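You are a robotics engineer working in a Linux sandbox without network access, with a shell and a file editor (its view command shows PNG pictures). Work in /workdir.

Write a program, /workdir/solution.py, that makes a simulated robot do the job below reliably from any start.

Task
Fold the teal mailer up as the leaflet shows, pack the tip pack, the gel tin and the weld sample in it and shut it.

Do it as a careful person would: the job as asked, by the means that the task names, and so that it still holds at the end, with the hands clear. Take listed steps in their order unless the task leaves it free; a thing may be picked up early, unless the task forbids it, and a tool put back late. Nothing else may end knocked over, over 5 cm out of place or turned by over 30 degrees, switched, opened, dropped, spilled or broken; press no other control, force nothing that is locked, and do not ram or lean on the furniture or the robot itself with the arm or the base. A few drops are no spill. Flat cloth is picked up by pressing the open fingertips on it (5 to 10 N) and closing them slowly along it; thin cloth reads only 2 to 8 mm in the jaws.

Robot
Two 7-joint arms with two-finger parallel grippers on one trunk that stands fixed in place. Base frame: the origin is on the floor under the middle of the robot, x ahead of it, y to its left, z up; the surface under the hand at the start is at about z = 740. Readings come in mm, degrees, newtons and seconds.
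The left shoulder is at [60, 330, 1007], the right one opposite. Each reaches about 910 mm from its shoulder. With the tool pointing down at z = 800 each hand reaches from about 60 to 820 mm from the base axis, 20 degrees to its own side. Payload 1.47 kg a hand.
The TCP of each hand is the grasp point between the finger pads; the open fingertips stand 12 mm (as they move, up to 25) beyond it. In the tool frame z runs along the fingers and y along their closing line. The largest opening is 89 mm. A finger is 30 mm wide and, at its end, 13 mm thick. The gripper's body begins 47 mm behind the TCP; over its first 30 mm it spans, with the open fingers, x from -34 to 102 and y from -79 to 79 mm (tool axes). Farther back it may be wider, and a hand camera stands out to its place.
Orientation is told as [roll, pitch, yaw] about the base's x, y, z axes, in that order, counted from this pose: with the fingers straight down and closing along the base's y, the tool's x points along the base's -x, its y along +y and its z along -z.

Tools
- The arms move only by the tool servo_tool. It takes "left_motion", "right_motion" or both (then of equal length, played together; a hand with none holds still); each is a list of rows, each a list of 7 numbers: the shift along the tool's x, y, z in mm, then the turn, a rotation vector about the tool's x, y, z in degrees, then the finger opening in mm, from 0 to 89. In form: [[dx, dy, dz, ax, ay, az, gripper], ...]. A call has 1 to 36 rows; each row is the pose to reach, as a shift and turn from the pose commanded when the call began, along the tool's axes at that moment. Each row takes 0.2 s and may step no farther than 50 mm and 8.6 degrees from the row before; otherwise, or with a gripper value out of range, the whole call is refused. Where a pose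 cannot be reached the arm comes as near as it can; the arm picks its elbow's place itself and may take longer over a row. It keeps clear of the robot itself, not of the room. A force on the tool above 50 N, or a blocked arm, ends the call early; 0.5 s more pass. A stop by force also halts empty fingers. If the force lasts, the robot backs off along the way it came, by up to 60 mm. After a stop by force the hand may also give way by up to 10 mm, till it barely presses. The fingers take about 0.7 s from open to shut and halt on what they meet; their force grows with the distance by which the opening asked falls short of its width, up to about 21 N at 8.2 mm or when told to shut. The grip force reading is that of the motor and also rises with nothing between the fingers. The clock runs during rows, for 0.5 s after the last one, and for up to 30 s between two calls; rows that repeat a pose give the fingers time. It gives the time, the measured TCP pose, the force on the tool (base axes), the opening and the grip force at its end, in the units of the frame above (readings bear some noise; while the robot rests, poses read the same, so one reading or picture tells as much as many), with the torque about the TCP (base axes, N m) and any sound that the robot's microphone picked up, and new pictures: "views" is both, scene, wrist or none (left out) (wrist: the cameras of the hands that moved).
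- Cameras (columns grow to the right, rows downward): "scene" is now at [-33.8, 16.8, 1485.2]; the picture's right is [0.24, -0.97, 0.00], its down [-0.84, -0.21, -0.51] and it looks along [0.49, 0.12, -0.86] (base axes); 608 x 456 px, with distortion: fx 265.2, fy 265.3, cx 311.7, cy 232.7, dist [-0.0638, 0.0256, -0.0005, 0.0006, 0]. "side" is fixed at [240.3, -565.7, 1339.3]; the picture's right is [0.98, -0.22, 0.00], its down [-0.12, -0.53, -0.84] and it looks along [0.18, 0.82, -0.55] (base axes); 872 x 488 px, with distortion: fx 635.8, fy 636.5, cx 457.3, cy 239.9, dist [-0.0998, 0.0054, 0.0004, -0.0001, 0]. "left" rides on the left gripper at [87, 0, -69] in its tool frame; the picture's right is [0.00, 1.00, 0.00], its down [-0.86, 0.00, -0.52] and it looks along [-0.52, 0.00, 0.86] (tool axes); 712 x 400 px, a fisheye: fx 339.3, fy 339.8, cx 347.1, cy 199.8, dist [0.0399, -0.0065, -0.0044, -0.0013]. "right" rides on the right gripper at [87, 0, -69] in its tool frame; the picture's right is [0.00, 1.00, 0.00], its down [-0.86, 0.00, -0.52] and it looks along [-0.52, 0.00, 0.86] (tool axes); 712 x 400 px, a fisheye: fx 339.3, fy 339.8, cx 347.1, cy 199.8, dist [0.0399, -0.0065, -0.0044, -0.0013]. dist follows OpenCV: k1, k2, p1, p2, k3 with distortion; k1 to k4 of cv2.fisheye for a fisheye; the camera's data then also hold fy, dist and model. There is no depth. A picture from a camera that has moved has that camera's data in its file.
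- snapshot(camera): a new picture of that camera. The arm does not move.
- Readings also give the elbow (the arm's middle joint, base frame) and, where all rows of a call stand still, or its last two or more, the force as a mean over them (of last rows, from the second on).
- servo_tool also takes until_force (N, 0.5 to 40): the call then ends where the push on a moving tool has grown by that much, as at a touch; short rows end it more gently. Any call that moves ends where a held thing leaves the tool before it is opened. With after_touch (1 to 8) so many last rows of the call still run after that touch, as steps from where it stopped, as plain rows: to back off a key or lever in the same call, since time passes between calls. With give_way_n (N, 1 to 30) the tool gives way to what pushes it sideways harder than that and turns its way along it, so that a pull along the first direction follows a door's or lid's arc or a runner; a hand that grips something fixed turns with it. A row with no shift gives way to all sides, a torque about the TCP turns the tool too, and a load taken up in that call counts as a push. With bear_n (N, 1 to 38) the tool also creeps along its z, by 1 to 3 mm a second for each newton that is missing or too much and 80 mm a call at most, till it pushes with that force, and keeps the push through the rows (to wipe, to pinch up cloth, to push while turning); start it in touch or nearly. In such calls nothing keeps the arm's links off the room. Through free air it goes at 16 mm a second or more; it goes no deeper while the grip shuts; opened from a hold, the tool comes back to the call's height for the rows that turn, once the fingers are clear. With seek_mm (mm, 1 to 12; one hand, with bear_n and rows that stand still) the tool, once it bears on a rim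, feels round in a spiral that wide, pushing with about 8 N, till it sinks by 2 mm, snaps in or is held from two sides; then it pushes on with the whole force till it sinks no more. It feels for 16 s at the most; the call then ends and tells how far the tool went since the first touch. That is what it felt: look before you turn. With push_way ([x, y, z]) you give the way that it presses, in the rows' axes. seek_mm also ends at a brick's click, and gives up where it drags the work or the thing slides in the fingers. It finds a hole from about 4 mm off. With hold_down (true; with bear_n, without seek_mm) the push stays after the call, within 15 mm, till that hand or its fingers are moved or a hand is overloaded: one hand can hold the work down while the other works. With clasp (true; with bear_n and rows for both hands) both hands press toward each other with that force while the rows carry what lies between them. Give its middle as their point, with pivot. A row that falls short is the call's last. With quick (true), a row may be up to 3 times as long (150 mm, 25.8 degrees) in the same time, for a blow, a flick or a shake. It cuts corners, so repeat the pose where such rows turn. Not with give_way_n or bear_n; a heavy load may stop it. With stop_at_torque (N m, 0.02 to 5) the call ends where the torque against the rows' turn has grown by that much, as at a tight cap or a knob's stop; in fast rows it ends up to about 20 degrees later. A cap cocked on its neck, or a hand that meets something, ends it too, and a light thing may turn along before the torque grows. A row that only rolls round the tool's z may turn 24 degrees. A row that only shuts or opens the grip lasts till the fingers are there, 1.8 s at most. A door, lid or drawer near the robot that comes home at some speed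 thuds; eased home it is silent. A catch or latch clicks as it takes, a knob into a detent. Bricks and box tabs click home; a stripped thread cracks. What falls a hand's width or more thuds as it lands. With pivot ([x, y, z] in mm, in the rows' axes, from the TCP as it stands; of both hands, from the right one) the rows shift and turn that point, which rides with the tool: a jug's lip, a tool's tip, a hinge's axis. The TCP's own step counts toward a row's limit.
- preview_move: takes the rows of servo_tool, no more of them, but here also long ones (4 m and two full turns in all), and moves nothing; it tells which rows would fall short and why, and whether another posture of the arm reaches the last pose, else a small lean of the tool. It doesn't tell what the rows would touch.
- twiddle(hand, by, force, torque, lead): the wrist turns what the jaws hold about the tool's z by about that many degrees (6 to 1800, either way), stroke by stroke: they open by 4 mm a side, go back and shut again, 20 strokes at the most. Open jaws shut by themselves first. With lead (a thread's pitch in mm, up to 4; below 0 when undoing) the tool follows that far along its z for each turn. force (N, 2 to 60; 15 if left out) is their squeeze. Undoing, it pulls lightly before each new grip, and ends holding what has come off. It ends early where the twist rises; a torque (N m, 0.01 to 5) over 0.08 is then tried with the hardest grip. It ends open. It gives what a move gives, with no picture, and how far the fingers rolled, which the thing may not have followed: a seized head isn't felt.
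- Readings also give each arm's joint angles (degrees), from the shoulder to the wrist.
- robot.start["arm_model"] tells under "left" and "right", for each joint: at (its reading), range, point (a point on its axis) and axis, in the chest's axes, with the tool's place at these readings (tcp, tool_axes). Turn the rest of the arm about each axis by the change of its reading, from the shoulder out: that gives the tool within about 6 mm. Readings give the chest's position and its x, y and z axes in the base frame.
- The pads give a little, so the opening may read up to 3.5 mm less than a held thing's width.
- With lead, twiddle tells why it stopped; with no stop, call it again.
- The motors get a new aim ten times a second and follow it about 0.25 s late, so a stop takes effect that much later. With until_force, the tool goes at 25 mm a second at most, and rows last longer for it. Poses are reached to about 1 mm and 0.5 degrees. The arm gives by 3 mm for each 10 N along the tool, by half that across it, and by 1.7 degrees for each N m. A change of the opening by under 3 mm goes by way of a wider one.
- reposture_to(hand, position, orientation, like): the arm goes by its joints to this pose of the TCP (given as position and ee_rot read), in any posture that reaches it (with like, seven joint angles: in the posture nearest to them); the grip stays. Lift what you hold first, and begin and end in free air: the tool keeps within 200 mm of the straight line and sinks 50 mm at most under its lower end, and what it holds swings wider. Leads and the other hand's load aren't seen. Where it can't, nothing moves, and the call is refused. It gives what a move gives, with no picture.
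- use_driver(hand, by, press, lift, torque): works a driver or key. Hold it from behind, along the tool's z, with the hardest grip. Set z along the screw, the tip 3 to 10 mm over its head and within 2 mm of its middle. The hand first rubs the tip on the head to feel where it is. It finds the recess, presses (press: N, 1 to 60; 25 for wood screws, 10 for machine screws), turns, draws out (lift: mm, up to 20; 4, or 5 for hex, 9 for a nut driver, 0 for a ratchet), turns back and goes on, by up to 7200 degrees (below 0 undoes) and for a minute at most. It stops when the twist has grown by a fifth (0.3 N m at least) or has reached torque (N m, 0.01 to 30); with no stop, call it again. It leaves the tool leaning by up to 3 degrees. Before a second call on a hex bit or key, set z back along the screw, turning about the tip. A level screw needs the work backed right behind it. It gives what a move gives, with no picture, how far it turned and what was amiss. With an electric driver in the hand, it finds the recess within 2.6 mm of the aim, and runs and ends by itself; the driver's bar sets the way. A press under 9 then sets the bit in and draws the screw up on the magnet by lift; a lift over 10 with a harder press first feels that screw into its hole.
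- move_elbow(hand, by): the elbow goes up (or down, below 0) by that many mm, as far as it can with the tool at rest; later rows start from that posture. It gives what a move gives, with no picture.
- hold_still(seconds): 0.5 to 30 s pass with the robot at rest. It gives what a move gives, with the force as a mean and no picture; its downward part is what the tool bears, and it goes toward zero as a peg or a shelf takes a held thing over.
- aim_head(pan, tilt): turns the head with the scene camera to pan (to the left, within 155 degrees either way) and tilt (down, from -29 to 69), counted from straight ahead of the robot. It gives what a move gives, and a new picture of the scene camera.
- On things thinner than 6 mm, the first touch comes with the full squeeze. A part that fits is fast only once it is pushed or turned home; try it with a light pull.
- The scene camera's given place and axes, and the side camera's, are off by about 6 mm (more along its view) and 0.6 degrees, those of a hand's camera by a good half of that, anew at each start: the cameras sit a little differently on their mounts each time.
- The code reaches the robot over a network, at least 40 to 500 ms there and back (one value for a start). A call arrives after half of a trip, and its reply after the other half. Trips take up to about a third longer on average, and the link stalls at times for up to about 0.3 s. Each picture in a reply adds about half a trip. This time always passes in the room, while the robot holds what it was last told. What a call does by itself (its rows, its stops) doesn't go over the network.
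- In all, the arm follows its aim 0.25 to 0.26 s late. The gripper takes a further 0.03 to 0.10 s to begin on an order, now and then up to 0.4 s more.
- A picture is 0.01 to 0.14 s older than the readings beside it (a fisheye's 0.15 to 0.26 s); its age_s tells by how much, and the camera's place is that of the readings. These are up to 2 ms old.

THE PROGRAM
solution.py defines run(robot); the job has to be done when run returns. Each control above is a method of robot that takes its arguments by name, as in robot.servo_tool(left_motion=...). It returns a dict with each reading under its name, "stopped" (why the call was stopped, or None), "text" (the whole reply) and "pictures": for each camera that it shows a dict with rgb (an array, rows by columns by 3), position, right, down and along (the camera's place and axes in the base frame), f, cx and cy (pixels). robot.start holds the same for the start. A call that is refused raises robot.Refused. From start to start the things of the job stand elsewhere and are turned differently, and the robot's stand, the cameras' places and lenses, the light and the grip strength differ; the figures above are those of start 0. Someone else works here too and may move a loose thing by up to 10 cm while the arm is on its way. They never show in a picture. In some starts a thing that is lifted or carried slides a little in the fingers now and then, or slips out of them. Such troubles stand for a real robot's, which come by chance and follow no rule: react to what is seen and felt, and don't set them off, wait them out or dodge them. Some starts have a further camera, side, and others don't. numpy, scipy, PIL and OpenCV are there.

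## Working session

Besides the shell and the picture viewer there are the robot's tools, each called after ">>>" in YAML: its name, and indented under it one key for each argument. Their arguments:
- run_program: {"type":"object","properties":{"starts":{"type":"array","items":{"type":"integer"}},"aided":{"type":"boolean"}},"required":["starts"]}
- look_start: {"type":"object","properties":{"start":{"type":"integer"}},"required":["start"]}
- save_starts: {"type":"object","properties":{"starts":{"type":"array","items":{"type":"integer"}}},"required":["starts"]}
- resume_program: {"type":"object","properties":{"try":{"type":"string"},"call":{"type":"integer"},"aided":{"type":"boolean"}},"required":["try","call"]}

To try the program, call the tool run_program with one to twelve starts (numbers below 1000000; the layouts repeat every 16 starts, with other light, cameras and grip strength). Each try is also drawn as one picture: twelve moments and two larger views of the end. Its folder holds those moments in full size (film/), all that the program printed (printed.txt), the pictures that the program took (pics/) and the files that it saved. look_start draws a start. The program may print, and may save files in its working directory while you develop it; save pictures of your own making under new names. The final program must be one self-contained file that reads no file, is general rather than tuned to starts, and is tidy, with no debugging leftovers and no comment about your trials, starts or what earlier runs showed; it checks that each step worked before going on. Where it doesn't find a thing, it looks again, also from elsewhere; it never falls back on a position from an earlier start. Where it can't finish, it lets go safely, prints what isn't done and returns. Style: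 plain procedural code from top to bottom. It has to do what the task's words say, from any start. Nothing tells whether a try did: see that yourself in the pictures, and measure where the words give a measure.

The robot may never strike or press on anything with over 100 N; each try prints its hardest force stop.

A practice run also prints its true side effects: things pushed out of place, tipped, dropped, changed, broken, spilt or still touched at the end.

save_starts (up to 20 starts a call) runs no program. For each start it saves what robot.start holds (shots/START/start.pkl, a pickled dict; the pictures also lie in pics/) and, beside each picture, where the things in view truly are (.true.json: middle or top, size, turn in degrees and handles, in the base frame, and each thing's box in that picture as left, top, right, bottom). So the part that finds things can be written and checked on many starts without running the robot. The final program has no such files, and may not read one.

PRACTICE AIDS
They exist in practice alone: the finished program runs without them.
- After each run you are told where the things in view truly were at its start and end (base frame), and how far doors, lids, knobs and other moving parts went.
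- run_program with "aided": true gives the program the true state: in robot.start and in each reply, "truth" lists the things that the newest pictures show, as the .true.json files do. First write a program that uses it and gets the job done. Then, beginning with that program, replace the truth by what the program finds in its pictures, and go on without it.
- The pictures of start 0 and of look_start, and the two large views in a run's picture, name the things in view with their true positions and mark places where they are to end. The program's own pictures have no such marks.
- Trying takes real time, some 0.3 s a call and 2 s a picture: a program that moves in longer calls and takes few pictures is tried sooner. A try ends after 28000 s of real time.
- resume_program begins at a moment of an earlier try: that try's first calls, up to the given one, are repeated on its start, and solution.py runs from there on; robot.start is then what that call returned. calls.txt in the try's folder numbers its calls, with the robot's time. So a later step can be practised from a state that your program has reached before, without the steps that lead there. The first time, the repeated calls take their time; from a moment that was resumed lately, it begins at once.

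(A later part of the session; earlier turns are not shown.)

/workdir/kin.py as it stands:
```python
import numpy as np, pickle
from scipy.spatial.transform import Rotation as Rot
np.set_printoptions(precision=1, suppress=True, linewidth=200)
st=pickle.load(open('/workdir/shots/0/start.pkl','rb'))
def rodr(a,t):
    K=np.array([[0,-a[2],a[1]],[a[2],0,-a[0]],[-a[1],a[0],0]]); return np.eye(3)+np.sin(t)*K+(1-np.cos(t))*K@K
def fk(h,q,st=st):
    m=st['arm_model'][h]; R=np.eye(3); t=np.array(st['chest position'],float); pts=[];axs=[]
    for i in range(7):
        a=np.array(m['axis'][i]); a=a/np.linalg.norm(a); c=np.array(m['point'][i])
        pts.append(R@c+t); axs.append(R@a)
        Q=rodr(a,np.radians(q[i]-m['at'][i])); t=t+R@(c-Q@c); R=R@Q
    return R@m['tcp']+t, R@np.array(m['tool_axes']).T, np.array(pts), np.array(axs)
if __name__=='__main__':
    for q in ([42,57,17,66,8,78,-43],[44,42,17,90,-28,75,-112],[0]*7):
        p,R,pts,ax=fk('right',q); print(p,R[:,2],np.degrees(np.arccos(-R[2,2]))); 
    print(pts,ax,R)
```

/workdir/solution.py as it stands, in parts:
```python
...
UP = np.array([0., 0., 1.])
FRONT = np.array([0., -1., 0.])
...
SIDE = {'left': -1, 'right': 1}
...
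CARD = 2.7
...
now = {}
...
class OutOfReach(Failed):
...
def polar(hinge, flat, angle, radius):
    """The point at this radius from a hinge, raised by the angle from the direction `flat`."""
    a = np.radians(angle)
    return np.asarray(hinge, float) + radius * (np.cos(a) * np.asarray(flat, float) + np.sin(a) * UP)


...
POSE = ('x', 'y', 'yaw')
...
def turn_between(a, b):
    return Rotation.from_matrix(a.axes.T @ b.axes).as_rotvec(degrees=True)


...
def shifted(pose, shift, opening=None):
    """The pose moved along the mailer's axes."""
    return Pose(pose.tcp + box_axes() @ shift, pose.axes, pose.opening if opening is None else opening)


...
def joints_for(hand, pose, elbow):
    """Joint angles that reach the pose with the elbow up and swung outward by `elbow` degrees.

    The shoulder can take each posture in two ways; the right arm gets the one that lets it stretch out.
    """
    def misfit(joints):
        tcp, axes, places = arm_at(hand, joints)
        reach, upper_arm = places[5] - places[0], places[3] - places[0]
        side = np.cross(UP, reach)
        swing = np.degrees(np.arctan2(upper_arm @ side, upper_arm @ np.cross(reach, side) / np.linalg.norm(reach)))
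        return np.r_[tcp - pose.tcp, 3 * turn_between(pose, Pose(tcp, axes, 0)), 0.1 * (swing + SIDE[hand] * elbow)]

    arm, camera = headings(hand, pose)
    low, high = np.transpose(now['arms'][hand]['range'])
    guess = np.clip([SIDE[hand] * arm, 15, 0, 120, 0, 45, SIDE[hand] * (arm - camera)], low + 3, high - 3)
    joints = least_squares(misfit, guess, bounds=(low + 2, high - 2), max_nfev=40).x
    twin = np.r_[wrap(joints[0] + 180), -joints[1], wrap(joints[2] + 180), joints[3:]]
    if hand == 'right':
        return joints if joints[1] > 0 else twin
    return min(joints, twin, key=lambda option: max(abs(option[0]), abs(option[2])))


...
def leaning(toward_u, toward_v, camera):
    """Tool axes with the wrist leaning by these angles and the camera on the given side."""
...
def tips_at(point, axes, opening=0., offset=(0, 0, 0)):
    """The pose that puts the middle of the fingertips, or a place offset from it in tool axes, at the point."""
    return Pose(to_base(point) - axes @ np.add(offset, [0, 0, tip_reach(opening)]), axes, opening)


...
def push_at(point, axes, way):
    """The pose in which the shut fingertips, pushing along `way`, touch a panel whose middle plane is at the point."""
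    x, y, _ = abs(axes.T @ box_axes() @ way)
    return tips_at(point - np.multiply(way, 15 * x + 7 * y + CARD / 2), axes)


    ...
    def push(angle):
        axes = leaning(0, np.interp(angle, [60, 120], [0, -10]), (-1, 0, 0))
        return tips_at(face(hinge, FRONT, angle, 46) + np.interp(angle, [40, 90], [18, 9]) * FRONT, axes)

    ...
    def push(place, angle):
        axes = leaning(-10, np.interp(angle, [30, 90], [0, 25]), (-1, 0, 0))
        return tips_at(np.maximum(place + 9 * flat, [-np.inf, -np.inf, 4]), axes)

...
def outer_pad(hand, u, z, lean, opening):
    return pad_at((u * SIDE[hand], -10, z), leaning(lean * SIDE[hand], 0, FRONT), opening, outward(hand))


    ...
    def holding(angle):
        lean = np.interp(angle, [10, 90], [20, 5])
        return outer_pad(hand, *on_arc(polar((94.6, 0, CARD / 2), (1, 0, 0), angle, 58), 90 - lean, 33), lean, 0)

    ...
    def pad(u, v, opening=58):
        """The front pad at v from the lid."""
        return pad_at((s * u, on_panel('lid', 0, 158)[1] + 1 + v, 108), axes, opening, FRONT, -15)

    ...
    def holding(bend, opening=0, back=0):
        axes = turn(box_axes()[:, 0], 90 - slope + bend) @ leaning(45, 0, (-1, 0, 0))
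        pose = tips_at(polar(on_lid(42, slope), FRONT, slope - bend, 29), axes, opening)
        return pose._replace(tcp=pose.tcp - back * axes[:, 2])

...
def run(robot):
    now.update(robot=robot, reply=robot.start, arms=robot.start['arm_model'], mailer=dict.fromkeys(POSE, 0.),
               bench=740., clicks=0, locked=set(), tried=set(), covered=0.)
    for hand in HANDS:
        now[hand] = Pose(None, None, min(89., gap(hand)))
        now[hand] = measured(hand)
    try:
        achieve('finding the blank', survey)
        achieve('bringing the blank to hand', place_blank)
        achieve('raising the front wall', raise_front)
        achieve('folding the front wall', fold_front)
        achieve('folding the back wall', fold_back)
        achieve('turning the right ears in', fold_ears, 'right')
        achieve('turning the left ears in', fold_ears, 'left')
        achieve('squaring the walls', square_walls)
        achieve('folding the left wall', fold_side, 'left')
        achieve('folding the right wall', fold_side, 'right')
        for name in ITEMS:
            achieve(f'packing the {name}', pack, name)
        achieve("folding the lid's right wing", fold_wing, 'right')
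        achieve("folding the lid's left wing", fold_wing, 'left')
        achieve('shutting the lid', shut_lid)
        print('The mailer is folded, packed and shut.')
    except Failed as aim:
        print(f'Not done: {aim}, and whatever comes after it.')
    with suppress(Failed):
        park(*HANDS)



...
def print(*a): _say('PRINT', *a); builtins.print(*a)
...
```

```bash
cd /workdir && cat src/e_fold.py; cat dev/p.py | head -120
```

```text
# ---------------------------------------------------------------- holding the mailer

def outward(hand):
    return np.array([SIDE[hand], 0., 0.])


def facing(hand):
    """A camera side toward the front that the hand's wrist can take."""
    return (-0.36, -1, 0) if hand == 'left' else FRONT


def stands(fold, least, most=180):
    require(least <= now['mailer'][fold] <= most, f"the {fold} stands at {now['mailer'][fold]:.0f} degrees")


def press_on(hand, u, v, axes, opening=0., force=22.):
    """Hold the card down with the fingertips."""
    low = min((axes @ [x, y, 0])[2] for x in (-13, 13) for y in (-opening / 2 - 6, opening / 2 + 6))
    touch = tips_at((u, v, CARD - low), axes, opening)
    move(hand, shifted(touch, 100 * UP), shifted(touch, 70 * UP))
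    require(not move(hand, shifted(touch, 6 * UP), step=5, until_force=6), 'something is under the holding hand')
    move(hand, shifted(touch, -3 * UP), step=3)
    bear(hand, force, 3)
    now['mailer']['base'] = 0


def flap_holder(hand, u=132):
    """Where and how the hand holds its own side flap down."""
    return u * SIDE[hand], -19, leaning(18 * SIDE[hand], 9, (SIDE[hand], 0.5, 0)), 40


def base_holder(hand):
    """Where and how the hand holds the base down between the walls."""
    return 54 * SIDE[hand], -10, leaning(12 * SIDE[hand], 0, facing(hand)), 0


def hover_to_hold(hand, u, v, axes, opening, height=150, **options):
    hover(hand, tips_at((u, v, height), axes, opening), **options)


def lift_off(hand, height=150):
    opening = now[hand].opening + 8 * (now[hand].opening > 0)
    move(hand, now[hand]._replace(opening=opening), shifted(now[hand], height * UP, opening))


def wall_pinch(hand, lean, height, opening):
    return tips_at((89.7 * SIDE[hand], -29, height), leaning(0, lean, FRONT), opening)


def pinch_wall(hand, lean):
    """Hold the box by its finished side wall."""
    move(hand, wall_pinch(hand, lean, 85, 30))
    require(not move(hand, wall_pinch(hand, lean, 35, 30), step=5, until_force=6), 'a finger met the side wall')
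    move(hand, wall_pinch(hand, lean, 35, 15), wall_pinch(hand, lean, 35, 0))
    grip(hand, 0)
    require(6 < gap(hand) < 15, f'the {hand} wall is not in the fingers')
    bear(hand, 5)


def leave_wall(hand):
    grip(hand, 15, 30, 30)
    nudge(hand, 45 * UP, (100 * SIDE[hand], -20, 100))


def catch_edge(hand, edge, away, axes, opening, force):
    """Set the outer finger on the bench beside a free edge and press its pad on that edge.

    Returns the place that the pad is commanded to.
    """
    move(hand, pad_at(edge + 8 * away + 50 * UP, axes, opening, away))
    require(not move(hand, pad_at(edge + 8 * away + 4 * UP, axes, opening, away), step=5, until_force=6),
            'something lies beside the edge')
    settle(hand)
    nudge(hand, -4 * UP, step=2)
    bear(hand, 3, 1.2)
    for count, inward in enumerate((4, 4, 3, 2, 2, 2, 2, 2, 2)):
        nudge(hand, -inward * away - np.clip(1 - force_on(hand)[2] / 4, -0.3, 1) * UP, step=2)
        if count and force_on(hand) @ away > force:
            return to_box(now[hand].tcp - pad_at((0, 0, 0), axes, opening, away).tcp + to_base((0, 0, 0)))
    raise Failed('the edge is not to be felt')


# ---------------------------------------------------------------- front wall, back wall and ears

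def set_crease(hand):
    """Keep a wall pressed far over for a while, which lessens its spring-back."""
    for _ in range(2):
        bear(hand, 14, 1.5)
        wait(3)


def raise_front():
    """Tip the base up about the back crease to get hold of the front wall, then lay it down at the work place."""
    camera, back_hinge = (-1, 0, 0), np.array([45, 51.5, 0])
    axes, holder = leaning(0, -6, camera), (45, 80, leaning(-30, 15, -FRONT), 0)
    hover('right', pad_at((45, -118, 130), axes, 50, FRONT))
    hover_to_hold('left', *holder, elbow=35)
    look()
    if now['mailer']['front wall'] > 35:
        return
    press_on('left', *holder, 20)
    if now['mailer']['back wall'] < 7:
        pad = catch_edge('right', back_hinge + 161 * FRONT, FRONT, axes, 50, 7)
        radius = (pad - back_hinge) @ FRONT
        move('right', *(pad_at(polar(pad - radius * FRONT, FRONT, angle, radius), axes, 50, FRONT) for angle in range(2, 51, 2)))
        nudge('right', (0, -30, 10))

    axes, back_hinge = leaning(0, 0, camera), back_hinge + [0, 1.5, 0]
    move('right', *(pad_at((45, -119, z), axes, 89, FRONT) for z in (120, 18)))
    move('right', *(pad_at(polar(back_hinge, FRONT, angle, 158) - 22 * UP, axes, 89, FRONT) for angle in range(15, 55, 3)))
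    crease = polar(back_hinge, FRONT, 48, 103)
    move('right', tips_at(crease + [0, -1, 12], axes, 60), *(tips_at(crease + 6 * UP, axes, g) for g in (20, 0, 0, 0)), step=8)
    require(1.2 < gap('right') < 12, 'the front wall is not in the fingers')
    nudge('left', 120 * UP, (-80, 0, 160))
    now['mailer'].update({'front wall': 44, 'back wall': 19}, **now['work place'])
    move('right', *(tips_at((45, -66, z), leaning(0, 0, camera)) for z in (25, 5)), step=8, spin=2)
    grip('right', 15, 50, 50)
    nudge('right', (0, -10, 70), (0, -20, 130))
    look('base', 'front wall', 'back wall')
    stands('front wall', 30)


def fold_front():
    """Push the front wall far past upright, so that it springs back to upright."""
    hinge, holder = (60, -51.5, CARD / 2), (-54, 33, leaning(0, 20, -FRONT), 40)

    def push(angle):
        axes = leaning(0, np.interp(angle, [60, 120], [0, -10]), (-1, 0, 0))
        return tips_at(face(hinge, FRONT, angle, 46) + np.interp(angle, [40, 90], [18, 9]) * FRONT, axes)

    hover_to_hold('left', *holder, elbow=35)
    hover('right', shifted(push(45), (0, -15, 95)))
    look('base', 'front wall', 'back wall')
    press_on('left', *holder)
    look('front wall')
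    first = now['mailer']['front wall'] - 3
    move('right', *(shifted(push(first), (0, -18, z)) for z in (50, -4)))
    move('right', *(push(angle) for angle in np.linspace(first, 156, 12)))
    set_crease('right')
    move('right', *(push(angle) for angle in range(150, 59, -10)))
    nudge('right', (0, -15, 100))
    lift_off('left')
    now['mailer'].update({'front wall': 86, 'left front ear': -16, 'right front ear': -16})
    look('base', 'front wall', 'back wall')
    stands('front wall', 74)


def fold_back():
    """Raise the lid with the back wall, then slide down and push the wall far past upright."""
    hinge, flat = (30, 51.5, CARD / 2), -FRONT

    def push(place, angle):
        axes = leaning(-10, np.interp(angle, [30, 90], [0, 25]), (-1, 0, 0))
        return tips_at(np.maximum(place + 9 * flat, [-np.inf, -np.inf, 4]), axes)

    def under_edge(angle):
        return push(polar(hinge, flat, angle, 205) - UP * (25 * np.sin(np.radians(angle)) + max(0, 60 - angle) / 4), angle)

    def on_face(*places):
        return [push(face(hinge, flat, angle, radius), angle + 30 * (radius < 100)) for angle, radius in places]

    hover_to_hold('right', *flap_holder('right', 183))
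    hover('left', raised(shifted(under_edge(20), 20 * flat), 280))
    look('base', 'back wall')
    press_on('right', *flap_holder('right', 183))
    look('back wall', 'lid')
    first = min(now['mailer']['back wall'], 60)
    move('left', raised(shifted(under_edge(first), 20 * flat), 200), shifted(under_edge(first), 20 * flat))
    move('left', *(under_edge(angle) for angle in np.linspace(first, 65, 10)))
    move('left', *on_face(*((angle, np.interp(angle, [70, 100], [178, 160])) for angle in range(70, 131, 5))))
    move('left', *on_face((120, 160), (110, 160), (105, 160)))
    move('left', *on_face((103, 85)), step=20)
    move('left', *on_face(*((angle, 85) for angle in range(105, 141, 5)), (141, 70), (143, 55), (148, 50), (150, 50)))
    set_crease('left')
    move('left', *on_face((140, 50), (130, 50), *((angle, 55) for angle in range(120, 79, -10)), (70, 65)))
    nudge('left', (0, 40, 200))
    lift_off('right')
    now['mailer'].update({'back wall': 86, 'left back ear': -7, 'right back ear': -7})
    look('back wall', 'lid')
    stands('back wall', 74)


def push_ear(hand, end, first, last, height, axes_at):
    """Sweep an ear inward about its upright crease. `end` is -1 at the front and 1 at the back."""
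    s = SIDE[hand]

    def push(angle):
        cos, sin = np.cos(np.radians(angle)), np.sin(np.radians(angle))
        radius = np.interp(angle, [40, 85, 95, 125], [42, 31, 31, 40])
        return push_at((s * (90 + radius * cos), end * (52.5 - radius * sin), height), axes_at(angle), (-s * sin, -end * cos, 0))

    travel(hand, shifted(push(first), (20 * s, 0, 30)), 100)
    move(hand, *(push(angle) for angle in np.linspace(first, last, int(last - first) // 10 + 1)))
    wait(2)
    move(hand, *(push(angle) for angle in np.linspace(last, min(last, 95), 6)))
    nudge(hand, (25 * s, 0, 0), (60 * s, -10, 60), (60 * s, -10, 100))


def fold_ears(hand):
    """Turn both ears of the hand's side inward while the other hand holds the base."""
    s, mailer = SIDE[hand], now['mailer']
    back, front = f'{hand} back ear', f'{hand} front ear'
    under_wing, behind = leaning(38 * s, 0, outward(hand)), leaning(25 * s, -21, facing(hand))
    hover_to_hold(OTHER[hand], *base_holder(OTHER[hand]), 170)
    hover(hand, tips_at((165 * s, 70, 100), under_wing))
    look(back, front)
    press_on(OTHER[hand], *base_holder(OTHER[hand]))
    if now['mailer'][back] < 25:
        push_ear(hand, 1, -30, 80, 22, lambda angle: under_wing)
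        now['mailer'][back] = 42
    hover(hand, tips_at((170 * s, 0, 120), behind), elbow=35 if hand == 'right' else 0)
    look(back)
    if now['mailer'][back] < 76:
        push_ear(hand, 1, min(now['mailer'][back] - 25, 30), 148, 18, lambda angle: behind)
    if now['mailer'][front] < 76:
        push_ear(hand, -1, min(now['mailer'][front] - 22, 30), 148, 16,
                 lambda angle: leaning(s * np.interp(angle, [20, 90], [30, 15]), 0, facing(hand)))
    lift_off(OTHER[hand], 170)
    now['mailer'].update({back: 85, front: 85})
    look(back, front, 'front wall', 'back wall')
    stands(back, 68)
    stands(front, 70)


def square_walls():
    """Push the front and back walls upright again, so that the ears lie low for the side walls."""
    front, back = leaning(-15, 0, facing('left')), leaning(-10, 0, facing('left'))
    hover_to_hold('right', *flap_holder('right', 183))
    hover('left', push_at((-60, -75, 130), front, -FRONT))
    look()
    press_on('right', *flap_holder('right', 183))
    move('left', push_at((-60, -75, 90), front, -FRONT), push_at((-60, -72, 42), front, -FRONT))
    move('left', push_at((-60, -47, 42), front, -FRONT), step=8)
    wait(2)
    move('left', push_at((-60, -70, 42), front, -FRONT), step=8)
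    behind = on_panel('lid', 0, 260)[1] + 30
    move('left', shifted(now['left'], 100 * UP),
         *(push_at((-40, v, z), back, FRONT) for v, z in ((-60, 250), (behind, 250), (behind, 195))))
    move('left', push_at((-40, 33, 195), back, FRONT), step=15)
    wait(2)
    move('left', push_at((-40, 95, 195), back, FRONT), step=15)
    move('left', push_at((-40, 95, 260), back, FRONT), push_at((-170, 0, 260), back, FRONT))
    lift_off('right')
    look('front wall', 'back wall', 'lid')
    stands('front wall', 76)
    stands('back wall', 78)


# ---------------------------------------------------------------- side walls

def outer_pad(hand, u, z, lean, opening):
    return pad_at((u * SIDE[hand], -10, z), leaning(lean * SIDE[hand], 0, FRONT), opening, outward(hand))


def inner_pad(hand, u, z, lean, opening):
    return pad_at((u * SIDE[hand], -10, z), leaning(lean * SIDE[hand], 0, FRONT), opening, -outward(hand))


def raise_side(hand):
    """Curl the side flap's end off the bench, get hold of it and stand the outer wall up."""
    away = outward(hand)

    def on_arc(hinge, angle, radius):
        u, _, z = polar(hinge, (1, 0, 0), angle, radius)
        return u, z

    pad = catch_edge(hand, 215 * away + [0, -10, 0], away, leaning(6 * SIDE[hand], 0, FRONT), 40, 4.5)
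    hinge, radius = (153.2, 0, pad[2]), abs(pad[0]) - 153.2
    move(hand, *(outer_pad(hand, *on_arc(hinge, angle, radius), 6 + angle / 6, 40) for angle in range(3, 67, 3)))
    wait(2)
    move(hand, *(outer_pad(hand, *on_arc(hinge, angle, radius + slack), lean, 40)
                 for angle, slack, lean in ((62, 8, 17), (45, 14, 18), (25, 14, 20))), outer_pad(hand, 222, 8, 20, 40), step=10)
    move(hand, *(outer_pad(hand, u, z, 20, 40) for u, z in ((203, 8), (192, 20), (182, 31), (172, 37), (166, 39))), step=8)
    move(hand, *(outer_pad(hand, 166, 39, 20, opening) for opening in (30, 20, 10, 0, 0, 0)))
    require(1.2 < gap(hand) < 7, f'the {hand} flap is not in the fingers')

    def holding(angle):
        lean = np.interp(angle, [10, 90], [20, 5])
        return outer_pad(hand, *on_arc(polar((94.6, 0, CARD / 2), (1, 0, 0), angle, 58), 90 - lean, 33), lean, 0)

    move(hand, *(holding(angle) for angle in range(10, 96, 5)))
    wait(2)
    move(hand, *(holding(angle) for angle in range(90, 54, -5)))
    grip(hand, 16, 16)
    nudge(hand, 13 * away + 50 * UP, 55 * away + 50 * UP)
    now['mailer'].update({f'{hand} outer wall': 54, f'{hand} wall top': 13, f'{hand} inner wall': 3})


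def bend_over(hand):
    """Push the side flap upright, tip its end over the ears and press the wall's top flat."""
    move(hand, *(inner_pad(hand, *place) for place in (
        (190, 125, 15, 10), (185, 76, 15, 10), (150, 74, 20, 30), (125, 78, 20, 40), (101, 80, 20, 50))), step=15)
    move(hand, *(inner_pad(hand, u, z, 20, 55) for u, z in ((91, 73), (86, 67), (84, 62))), step=3)
    bear(hand, 17)
    move(hand, *(inner_pad(hand, u, z, 20, 55) for u, z in ((82, 61), (70, 61), (55, 61))), step=4)


def lock_side(hand):
    """Pinch the inner wall against the outer one and stroke it down into its slot."""
    axes = leaning(0, 0, FRONT)
    move(hand, *(outer_pad(hand, *place) for place in (
        (97, 45, 20, 47), (97, 39, 12, 43), (98, 35, 3, 38), (100, 30, -7, 31))), step=5, spin=3)
    move(hand, *(outer_pad(hand, 98, 29, -8, opening) for opening in (25, 19, 13, 7, 7)))
    move(hand, *[tips_at((90 * SIDE[hand], -10, 30), axes, 4)] * 2, spin=3)
    require(6 < gap(hand) < 16, f'the {hand} wall is not doubled in the fingers')
    height = measured(hand).tcp[2]
    for _ in range(10):
        if not now['clicks'] and force_on(hand)[2] < 32 and measured(hand).tcp[2] > height - 15:
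            nudge(hand, -3 * UP, step=2)
    move(hand, *[measured(hand)._replace(opening=25)] * 2)
    move(hand, tips_at((90 * SIDE[hand], -10, 75), axes, 25))
    now['mailer'].update({f'{hand} outer wall': 90, f'{hand} wall top': 80, f'{hand} inner wall': 100})


def press_top(hand):
    """Press on the doubled wall, harder and harder till its tab clicks home."""
    move(hand, *[outer_pad(hand, 90, 75, 6, 0)] * 3)
    require(gap(hand) < 4 or now['clicks'], f'the {hand} wall has sprung open')
    move(hand, outer_pad(hand, 90, 63, 6, 0), step=5)
    bear(hand, 12)
    for force in (19, 26, 32):
        if not now['clicks']:
            bear(hand, force)
    move(hand, outer_pad(hand, 90, 90, 6, 0), outer_pad(hand, 130, 140, 6, 60))


def fold_side(hand):
    """Fold one side wall. The other hand holds its own flap, or its wall once that is done."""
    other, outer, inner = OTHER[hand], f'{hand} outer wall', f'{hand} inner wall'
    if other in now['locked']:
        hover(other, wall_pinch(other, 0, 130, 30))
    else:
        hover_to_hold(other, *flap_holder(other))
    hover(hand, outer_pad(hand, 210, 140, 6, 40))
    look()
    if other in now['locked']:
        pinch_wall(other, 0)
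    else:
        press_on(other, *flap_holder(other))
    look()
    if now['mailer'][outer] < 28:
        raise_side(hand)
        look(outer)
        stands(outer, 28)
    if now['mailer'][inner] < 45:
        bend_over(hand)
        lock_side(hand)
    elif now['mailer'][outer] < 80:
        move(hand, *(outer_pad(hand, u, z, 20, 60) for u, z in ((150, 110), (150, 32), (125, 38), (105, 45))), step=15)
        lock_side(hand)
    press_top(hand)
    if other in now['locked']:
        leave_wall(other)
    else:
        lift_off(other)
    look(outer)
    stands(outer, 75)
    require(now['clicks'], f'the tab of the {hand} wall did not click')
    now['locked'].add(hand)



# ======== development patch
import pickle, sys, time, builtins
np.set_printoptions(precision=1, suppress=True, linewidth=220)
_LOG = open('log.txt', 'w', buffering=1)
def _say(*a): _LOG.write(' '.join(str(x) for x in a) + '\n')
def print(*a): _say('PRINT', *a); builtins.print(*a)
_D = {'truth': {}, 'seen': {}, 'n': 0, 't0': time.time()}
def _truth(reply):
    for t in reply.get('truth') or []: _D['truth'][t['name']] = t
def _true_state():
    T = _D['truth']
    if 'teal mailer' not in T: return None
    m = T['teal mailer']; k = 51.5 * (1 - np.cos(np.radians(m['tilt'])))
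    return {n: T.get('teal mailer ' + n, {}).get('now', 0.) for n in PANELS} | dict(x=m['centre'][0] + np.sin(np.radians(m['yaw'])) * k, y=m['centre'][1] - np.cos(np.radians(m['yaw'])) * k, yaw=m['yaw'], base=m['tilt'])
def _changes():
    s = _true_state() or {}; out = []
    for k, v in s.items():
        if abs(v - _D['seen'].get(k, 0)) > 1.2: _D['seen'][k] = v; out.append('%s:%d' % (k, round(v)))
    return ', '.join(out)
_note = note
def note(reply): _truth(reply); return _note(reply)
def _caller():
    f = sys._getframe(2); names = []
    while f and f.f_code.co_name != 'run':
        if f.f_code.co_name not in ('move', 'play', 'wrapped', '<lambda>', 'nudge', 'grip', '_play', 'both', 'repeat'): names.append(f.f_code.co_name)
        f = f.f_back
    return '<'.join(names[:2])
_play = play
def play(ways, *a, **k):
    try: return _play(ways, *a, **k)
    finally:
        r = now['reply']; extra = ' | '.join(l for l in r['text'].split('\n') if not l.startswith(('clock', 'left_', 'right_', 'chest', 'head')) and 'joints allow' not in l and l.strip())
        for h in ways:
            p = measured(h); q = np.round(r[h + '_joint angles']).astype(int); tip = p.tcp + p.axes[:, 2] * tip_reach(p.opening)
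            lim = np.array(now['arms'][h]['range']); near = min((q - lim[:, 0]).min(), (lim[:, 1] - q).min()) < 6
            _say('%.0f' % r['clock'], _caller(), h[0], np.round(to_box(tip)).astype(int), 'F', np.round(force_on(h)).astype(int), 'g', gap(h), *(['gf%.0f' % r[h + '_grip_force']] if r[h + '_grip_force'] > 2 else []), 'e%.1f' % np.linalg.norm(p.tcp - now[h].tcp), _changes(), ('LIM %s' % q) if near else '', extra[:200])
_hover = hover
def hover(hand, *a, **k):
    _hover(hand, *a, **k); _say('  posture', hand, np.round(now['reply'][hand + '_joint angles']).astype(int))
def take_views(*cameras):
    wait(.5); pics = {}
    for c in cameras:
        r = now['robot'].snapshot(camera=c); _truth(r); pics[c] = r['pictures'][c]
    _D['n'] += 1; name = 'v%04d_%s' % (now['reply']['clock'], _caller().replace('<', '-'))
    pickle.dump(dict(pics={c: dict(p, rgb=cv2.imencode('.png', p['rgb'])[1]) for c, p in pics.items()}, true=_true_state(), truth=_D['truth'], belief=dict(now['mailer']), mount=dict(now['mount']), bench=now['bench'],
                     hands={h: tuple(measured(h)) for h in HANDS}, args=_D.get('args')), open(name + '.pkl', 'wb'))
    return [view_of(c, p) for c, p in pics.items()]
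def _error():
    t, m = _true_state(), now['mailer']
    return '' if t is None else 'err %s %s' % (np.array([m['x'] - t['x'], m['y'] - t['y'], wrap(m['yaw'] - t['yaw'])]), {n: round(m[n] - t[n]) for n in PANELS if abs(m[n] - t[n]) > 6})
def _checkpoint(name):
    wait(.5); keep = {k: tuple(v) if k in HANDS else v for k, v in now.items() if k not in ('robot', 'reply', 'views')}
    pickle.dump(dict(keep, clock=now['reply']['clock'], truth=_D['truth']), open('cp_%s.pkl' % name, 'wb')); _say('== checkpoint', name, now['reply']['clock'], 'real %.0f' % (time.time() - _D['t0']), _error())
def _stage(f):
    def wrapped(*a):
        name = '_'.join([f.__name__] + [str(x).replace(' ', '') for x in a])
        if _D.get('done'): return
        if 'RESUME' in globals() and not _D.get('resumed'):
            if name == RESUME[0]:
                import base64; d = pickle.loads(base64.b64decode(min(RESUME[1], key=lambda c: abs(c[0] - now['robot'].start['clock']))[1])); _D['truth'] = d.pop('truth'); now.update(d); _D['resumed'] = True
                for h in HANDS: now[h] = Pose(*now[h])
            return
        f(*a); _checkpoint(name)
        if name == globals().get('UNTIL'): _D['done'] = True
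    return wrapped
_achieve = achieve
def achieve(aim, step, *a):
    def f(*a): _achieve(aim, step, *a)
    f.__name__ = step.__name__; _stage(f)(*a)
_choose = choose_work_place
def choose_work_place():
    g = _choose(); _say('GOAL', {k: round(float(v)) for k, v in g.items()}); return g

_locate = locate
def locate(views, folds=(), *a):
    t0 = time.time()
    try: _locate(views, folds, *a)
    finally: _say('  look', _caller(), _error(), 'mis %.2f' % mismatch(views, now['mailer']), {f: round(now['mailer'][f]) for f in folds[:4]}, '%.0fs' % (time.time() - t0))
_look = look
def look(*folds): _D['args'] = folds; _look(*folds)
_spot = spot_item
def spot_item(name, *a):
    p = _spot(name, *a); t = _D['truth'].get(name); _say('  item', name, a[0], p, t and (t['centre'], t['yaw'], t['tilt']), 'score %.2f' % _D['score']); return p
_match = match_item
def match_item(*a):
    r = _match(*a); _D['score'] = r[0]; return r
```

```bash
cd /workdir && sed -i '1s/.*/"""Fold the teal mailer, pack the tip pack, the gel tin and the weld sample into it and shut it./' src/a_model.py && cat > mk <<'E'
#!/bin/bash
cd /workdir; printf '%s\n' "$(cat src/*.py "${@/#/dev/}")" > solution.py; python3 -m py_compile solution.py
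E
./mk && wc solution.py && awk 'length>120{print NR": "length}' solution.py | tr '\n' ' '; python3 -m pyflakes solution.py 2>&1 | head; python3 - <<'E'
import ast,re
s=open('/workdir/solution.py').read(); t=ast.parse(s)
names=[n.name for n in t.body if isinstance(n,(ast.FunctionDef,ast.ClassDef))]+[x.id for n in t.body if isinstance(n,ast.Assign) for g in n.targets for x in ast.walk(g) if isinstance(x,ast.Name)]
print([n for n in names if len(re.findall(r'\b'+n+r'\b',s))<2])
for f in ast.walk(t):
    if isinstance(f,ast.FunctionDef):
        st={x.id for x in ast.walk(f) if isinstance(x,ast.Name) and isinstance(x.ctx,ast.Store)}|{a.arg for a in f.args.args}
        ld={x.id for x in ast.walk(f) if isinstance(x,ast.Name) and isinstance(x.ctx,ast.Load)}
        if st-ld-{'_'}: print(f.name,st-ld-{'_'})
E
awk 'length>120' solution.py
```

```text
 1469  8679 67227 solution.py
247: 131 293: 134 400: 122 405: 126 509: 125 852: 129 857: 123 859: 127 904: 123 937: 129 1019: 128 1020: 123 1136: 124 1215: 123 1216: 129 1289: 132 1327: 136 1354: 147 1404: 141 
python3.13: No module named pyflakes
['run']
fold_ears {'mailer'}
        wrong += np.sum(view['filled'][cv2.erode(covered, np.ones((5, 5))) > 0] < -0.5) + np.sum(view['filled'][far & ~near] > 0.7)
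            step = np.linalg.solve(weighted @ slopes + np.diag(stiffness ** 2), weighted @ misses + stiffness ** 2 * (prior - values))
        count = max(max(np.linalg.norm(b.tcp - a.tcp) / step, np.linalg.norm(turn_between(a, b)) / spin) for a, b in legs)
                rows[hand].append(Pose(a.tcp + t * (b.tcp - a.tcp), a.axes @ turned, a.opening + t * (b.opening - a.opening)))
    model, axes, origin, places = now['arms'][hand], np.transpose(start['chest axes']), np.array(start['chest position']), []
        move('right', *(pad_at(polar(pad - radius * FRONT, FRONT, angle, radius), axes, 50, FRONT) for angle in range(2, 51, 2)))
    move('right', *(pad_at(polar(back_hinge, FRONT, angle, 158) - 22 * UP, axes, 89, FRONT) for angle in range(15, 55, 3)))
    move('right', tips_at(crease + [0, -1, 12], axes, 60), *(tips_at(crease + 6 * UP, axes, g) for g in (20, 0, 0, 0)), step=8)
        return push(polar(hinge, flat, angle, 205) - UP * (25 * np.sin(np.radians(angle)) + max(0, 60 - angle) / 4), angle)
        return push_at((s * (90 + radius * cos), end * (52.5 - radius * sin), height), axes_at(angle), (-s * sin, -end * cos, 0))
                 for angle, slack, lean in ((62, 8, 17), (45, 14, 18), (25, 14, 20))), outer_pad(hand, 222, 8, 20, 40), step=10)
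    move(hand, *(outer_pad(hand, u, z, 20, 40) for u, z in ((203, 8), (192, 20), (182, 31), (172, 37), (166, 39))), step=8)
        score = allowed * cv2.filter2D(face_map, -1, inside / inside.sum()) * cv2.filter2D(bare, -1, ring / ring.sum()) ** 2
        lean, u = np.interp(height, [20, 45], [item.lean, 6]), item.place + min(height, 20) * np.tan(np.radians(item.lean))
        return tips_at((u, -1, CARD + item.grasp_height + height), leaning(lean, -4, FRONT), item.held)._replace(opening=opening)
    move(hand, pad(52, -22, 30), pad(56, -34, 50), pad(70, -44, 62), pad(95, -44, 62), shifted(pad(145, -44, 62), 40 * UP), step=20)
    move('right', *(holding(bend) for bend in (80, 70, 60, 52)), holding(52, 15), holding(52, 30), holding(52, 30), holding(52, 30, 80))
            return (89, 55, -5, 31), (86, 70, -5, 30), (83, 82, -5, 30), (80, 92, -8, 30), (74, 100, -10, 29), (66, 106, -7, 28), (57, 112, -2, 27)
    now['mailer'].update({'back wall': 90, 'lid': 90, 'tuck flap': 88} if pressed_to < 65 else {'back wall': 90, 'lid': 50, 'tuck flap': 45})
```

```bash
cd /workdir && python3 - <<'E'
import glob
F={f:open(f).read() for f in sorted(glob.glob('src/*.py'))}
def sub(a,b):
    hits=[f for f in F if a in F[f]]; assert len(hits)==1 and F[hits[0]].count(a)==1,a
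    F[hits[0]]=F[hits[0]].replace(a,b)
sub("""        wrong += np.sum(view['filled'][cv2.erode(covered, np.ones((5, 5))) > 0] < -0.5) + np.sum(view['filled'][far & ~near] > 0.7)
""","""        wrong += np.sum(view['filled'][cv2.erode(covered, np.ones((5, 5))) > 0] < -0.5)
        wrong += np.sum(view['filled'][far & ~near] > 0.7)
""")
sub("""np.diag(stiffness ** 2), weighted @ misses""","""np.diag(stiffness ** 2),
                                   weighted @ misses""")
sub("""np.linalg.norm(turn_between(a, b)) / spin) for a, b in legs)""","""np.linalg.norm(turn_between(a, b)) / spin)
                    for a, b in legs)""")
sub("""a.axes @ turned, a.opening + t""","""a.axes @ turned,
                                       a.opening + t""")
sub("""    model, axes, origin, places = now['arms'][hand], np.transpose(start['chest axes']), np.array(start['chest position']), []
""","""    model, places = start['arm_model'][hand], []
    axes, origin = np.transpose(start['chest axes']), np.array(start['chest position'])
""")
sub("np.transpose(now['arms'][hand]['range'])","np.transpose(now['robot'].start['arm_model'][hand]['range'])")
sub("""    now.update(robot=robot, reply=robot.start, arms=robot.start['arm_model'], mailer=dict.fromkeys(POSE, 0.),
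               bench=740., clicks=0, locked=set(), tried=set(), covered=0.)""","""    now.update(robot=robot, reply=robot.start, mailer=dict.fromkeys(POSE, 0.), bench=740.,
               clicks=0, locked=set(), tried=set(), covered=0.)""")
sub("""axes, 50, FRONT) for angle in range(2, 51, 2)))""","""axes, 50, FRONT)
                        for angle in range(2, 51, 2)))""")
sub("""axes, 89, FRONT) for angle in range(15, 55, 3)))""","""axes, 89, FRONT)
                    for angle in range(15, 55, 3)))""")
sub("""axes, 60), *(tips_at(crease + 6 * UP, axes, g) for g in (20, 0, 0, 0)), step=8)""","""axes, 60),
         *(tips_at(crease + 6 * UP, axes, opening) for opening in (20, 0, 0, 0)), step=8)""")
sub("""        return push(polar(hinge, flat, angle, 205) - UP * (25 * np.sin(np.radians(angle)) + max(0, 60 - angle) / 4), angle)
""","""        below = 25 * np.sin(np.radians(angle)) + max(0, 60 - angle) / 4
        return push(polar(hinge, flat, angle, 205) - below * UP, angle)
""")
sub("""        return push_at((s * (90 + radius * cos), end * (52.5 - radius * sin), height), axes_at(angle), (-s * sin, -end * cos, 0))
""","""        point = (s * (90 + radius * cos), end * (52.5 - radius * sin), height)
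        return push_at(point, axes_at(angle), (-s * sin, -end * cos, 0))
""")
sub("""(25, 14, 20))), outer_pad(hand, 222, 8, 20, 40), step=10)""","""(25, 14, 20))),
         outer_pad(hand, 222, 8, 20, 40), step=10)""")
sub("""outer_pad(hand, u, z, 20, 40) for u, z in ((203, 8)""","""outer_pad(hand, u, z, 20, 40)
                 for u, z in ((203, 8)""")
sub("""        score = allowed * cv2.filter2D(face_map, -1, inside / inside.sum()) * cv2.filter2D(bare, -1, ring / ring.sum()) ** 2
""","""        filled, clear = cv2.filter2D(face_map, -1, inside / inside.sum()), cv2.filter2D(bare, -1, ring / ring.sum())
        score = allowed * filled * clear ** 2
""")
sub("""        lean, u = np.interp(height, [20, 45], [item.lean, 6]), item.place + min(height, 20) * np.tan(np.radians(item.lean))
        return tips_at((u, -1, CARD + item.grasp_height + height), leaning(lean, -4, FRONT), item.held)._replace(opening=opening)
""","""        axes = leaning(np.interp(height, [20, 45], [item.lean, 6]), -4, FRONT)
        u = item.place + min(height, 20) * np.tan(np.radians(item.lean))
        return tips_at((u, -1, CARD + item.grasp_height + height), axes, item.held)._replace(opening=opening)
""")
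sub("""pad(95, -44, 62), shifted(""","""pad(95, -44, 62),
         shifted(""")
sub("""for bend in (80, 70, 60, 52)), holding(52, 15)""","""for bend in (80, 70, 60, 52)),
         holding(52, 15)""")
sub("""            return (89, 55, -5, 31), (86, 70, -5, 30), (83, 82, -5, 30), (80, 92, -8, 30), (74, 100, -10, 29), (66, 106, -7, 28), (57, 112, -2, 27)
""","""            return ((89, 55, -5, 31), (86, 70, -5, 30), (83, 82, -5, 30), (80, 92, -8, 30),
                    (74, 100, -10, 29), (66, 106, -7, 28), (57, 112, -2, 27))
""")
sub("""    now['mailer'].update({'back wall': 90, 'lid': 90, 'tuck flap': 88} if pressed_to < 65 else {'back wall': 90, 'lid': 50, 'tuck flap': 45})
""","""    lid, tuck = (90, 88) if pressed_to < 65 else (50, 45)
    now['mailer'].update({'back wall': 90, 'lid': lid, 'tuck flap': tuck})
""")
sub("    s, mailer = SIDE[hand], now['mailer']\n","    s = SIDE[hand]\n")
for f in F: open(f,'w').write(F[f])
E
grep -n "now\['arms'\]" src/*.py dev/p.py fake.py kin.py; sed -i "s/now\['arms'\]\[h\]/now['robot'].start['arm_model'][h]/" dev/p.py; ./mk && awk 'length>120' solution.py; sed -n 1,40p fake.py
```

```text
dev/p.py:36:            lim = np.array(now['arms'][h]['range']); near = min((q - lim[:, 0]).min(), (lim[:, 1] - q).min()) < 6
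fake.py:5:    st=now['robot'].start; m=now['arms'][h]; R=np.eye(3); o=np.array(st['chest position']); A=[];P=[]
fake.py:28:        q=s.q[h]; lo,hi=np.transpose(now['arms'][h]['range'])
import pickle,glob,sys,lay,collections
exec(''.join(open(f).read() for f in sorted(glob.glob('/workdir/src/*.py'))))
np.set_printoptions(precision=0,suppress=True,linewidth=200)
def jac(h,q):
    st=now['robot'].start; m=now['arms'][h]; R=np.eye(3); o=np.array(st['chest position']); A=[];P=[]
    for a,p,r,x in zip(m['axis'],m['point'],m['at'],q):
        P.append(o+R@p); A.append(R@a); R=R@turn(a,x-r); o=P[-1]-R@p
    t=o+R@m['tcp']; A=np.array(A); return t,R@np.transpose(m['tool_axes']),np.vstack([np.cross(A,t-np.array(P)).T*np.pi/180,A.T]),np.array(P)
def spheres(h,q,g):
    p,R,_,P=jac(h,q); out=[]
    def seg(a,b,r,n=6): out.extend((*(a+(b-a)*t),r) for t in np.linspace(0,1,n))
    seg(P[0]-[0,0,250],P[0],65); seg(P[0],P[2],62); seg(P[2],P[3],62,2); seg(P[3],P[4],58,8); seg(P[4],P[6],50,3); seg(P[6]-R[:,2]*110,P[6],45,4)
    T=lambda *a:p+R@np.array(a,float)
    seg(T(0,-30,-75),T(0,30,-75),36,3); seg(T(0,-15,-115),T(0,15,-115),38,2); seg(T(-42,0,-85),T(-42,0,-105),20,2); seg(T(30,0,-110),T(87,0,-72),14,4); seg(T(87,0,-72),T(87,0,-72),20,1)
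    for s in (-1,1): seg(T(0,s*(g/2+30),-40),T(0,s*(g/2+5),8),15,4)
    return np.array(out)
def who():
    f=sys._getframe(2); n=[]
    while f.f_code.co_name!='achieve' and f.f_code.co_name!='<module>':
        if f.f_code.co_name not in('move','play','nudge','grip','travel','servo_tool','reposture_to','both'): n.append('%s:%d'%(f.f_code.co_name,f.f_lineno))
        f=f.f_back
    return '<'.join(n[-2:])
class Robot:
    class Refused(Exception): pass
    def __init__(s,k):
        s.start=pickle.load(open(f'shots/{k}/start.pkl','rb')); s.r=dict(s.start); s.q={h:np.array(s.start[h+'_joint angles']) for h in HANDS}; s.g=dict(left=89,right=89); s.t=0; s.cmd={}; s.bad={}
    def solve(s,h,p,R):
        q=s.q[h]; lo,hi=np.transpose(now['arms'][h]['range'])
        for i in range(6):
            t,A,J,P=jac(h,q); e=np.r_[p-t,Rotation.from_matrix(R@A.T).as_rotvec(degrees=True)]
            if np.linalg.norm(e)<.3: break
            Wt=np.array([1,1,1,3,3,3.]); J=J*Wt[:,None]; w=np.clip(np.minimum(q-lo,hi-q)/12,.02,1)
            q=np.clip(q+np.clip(w*(J.T@np.linalg.solve((J*w)@J.T+.01*np.eye(6),e*Wt)),-20,20),lo,hi)
        s.q[h]=q; m=min((q-lo).min(),(hi-q).min())
        if np.linalg.norm(e)>3 : s.flag('REACH',h,-np.linalg.norm(e),q)
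        elif m<3: s.flag('lim',h,m,q)
    def flag(s,k,h,v,x):
        w=who(); key=(w.split('<')[-1].split(':')[0],k,h); x=(w,x)
        if key not in s.bad or v<s.bad[key][0]: s.bad[key]=(round(v),x)
    def reply(s,stopped=None):
```

```bash
cd /workdir && sed -i "s/now\['arms'\]/now['robot'].start['arm_model']/" fake.py && cp solution.py keep/final_068.py && cp -r src keep/src_068 && tail -3 solution.py
```

```text
        print(f'Not done: {aim}, and whatever comes after it.')
    with suppress(Failed):
        park(*HANDS)
```

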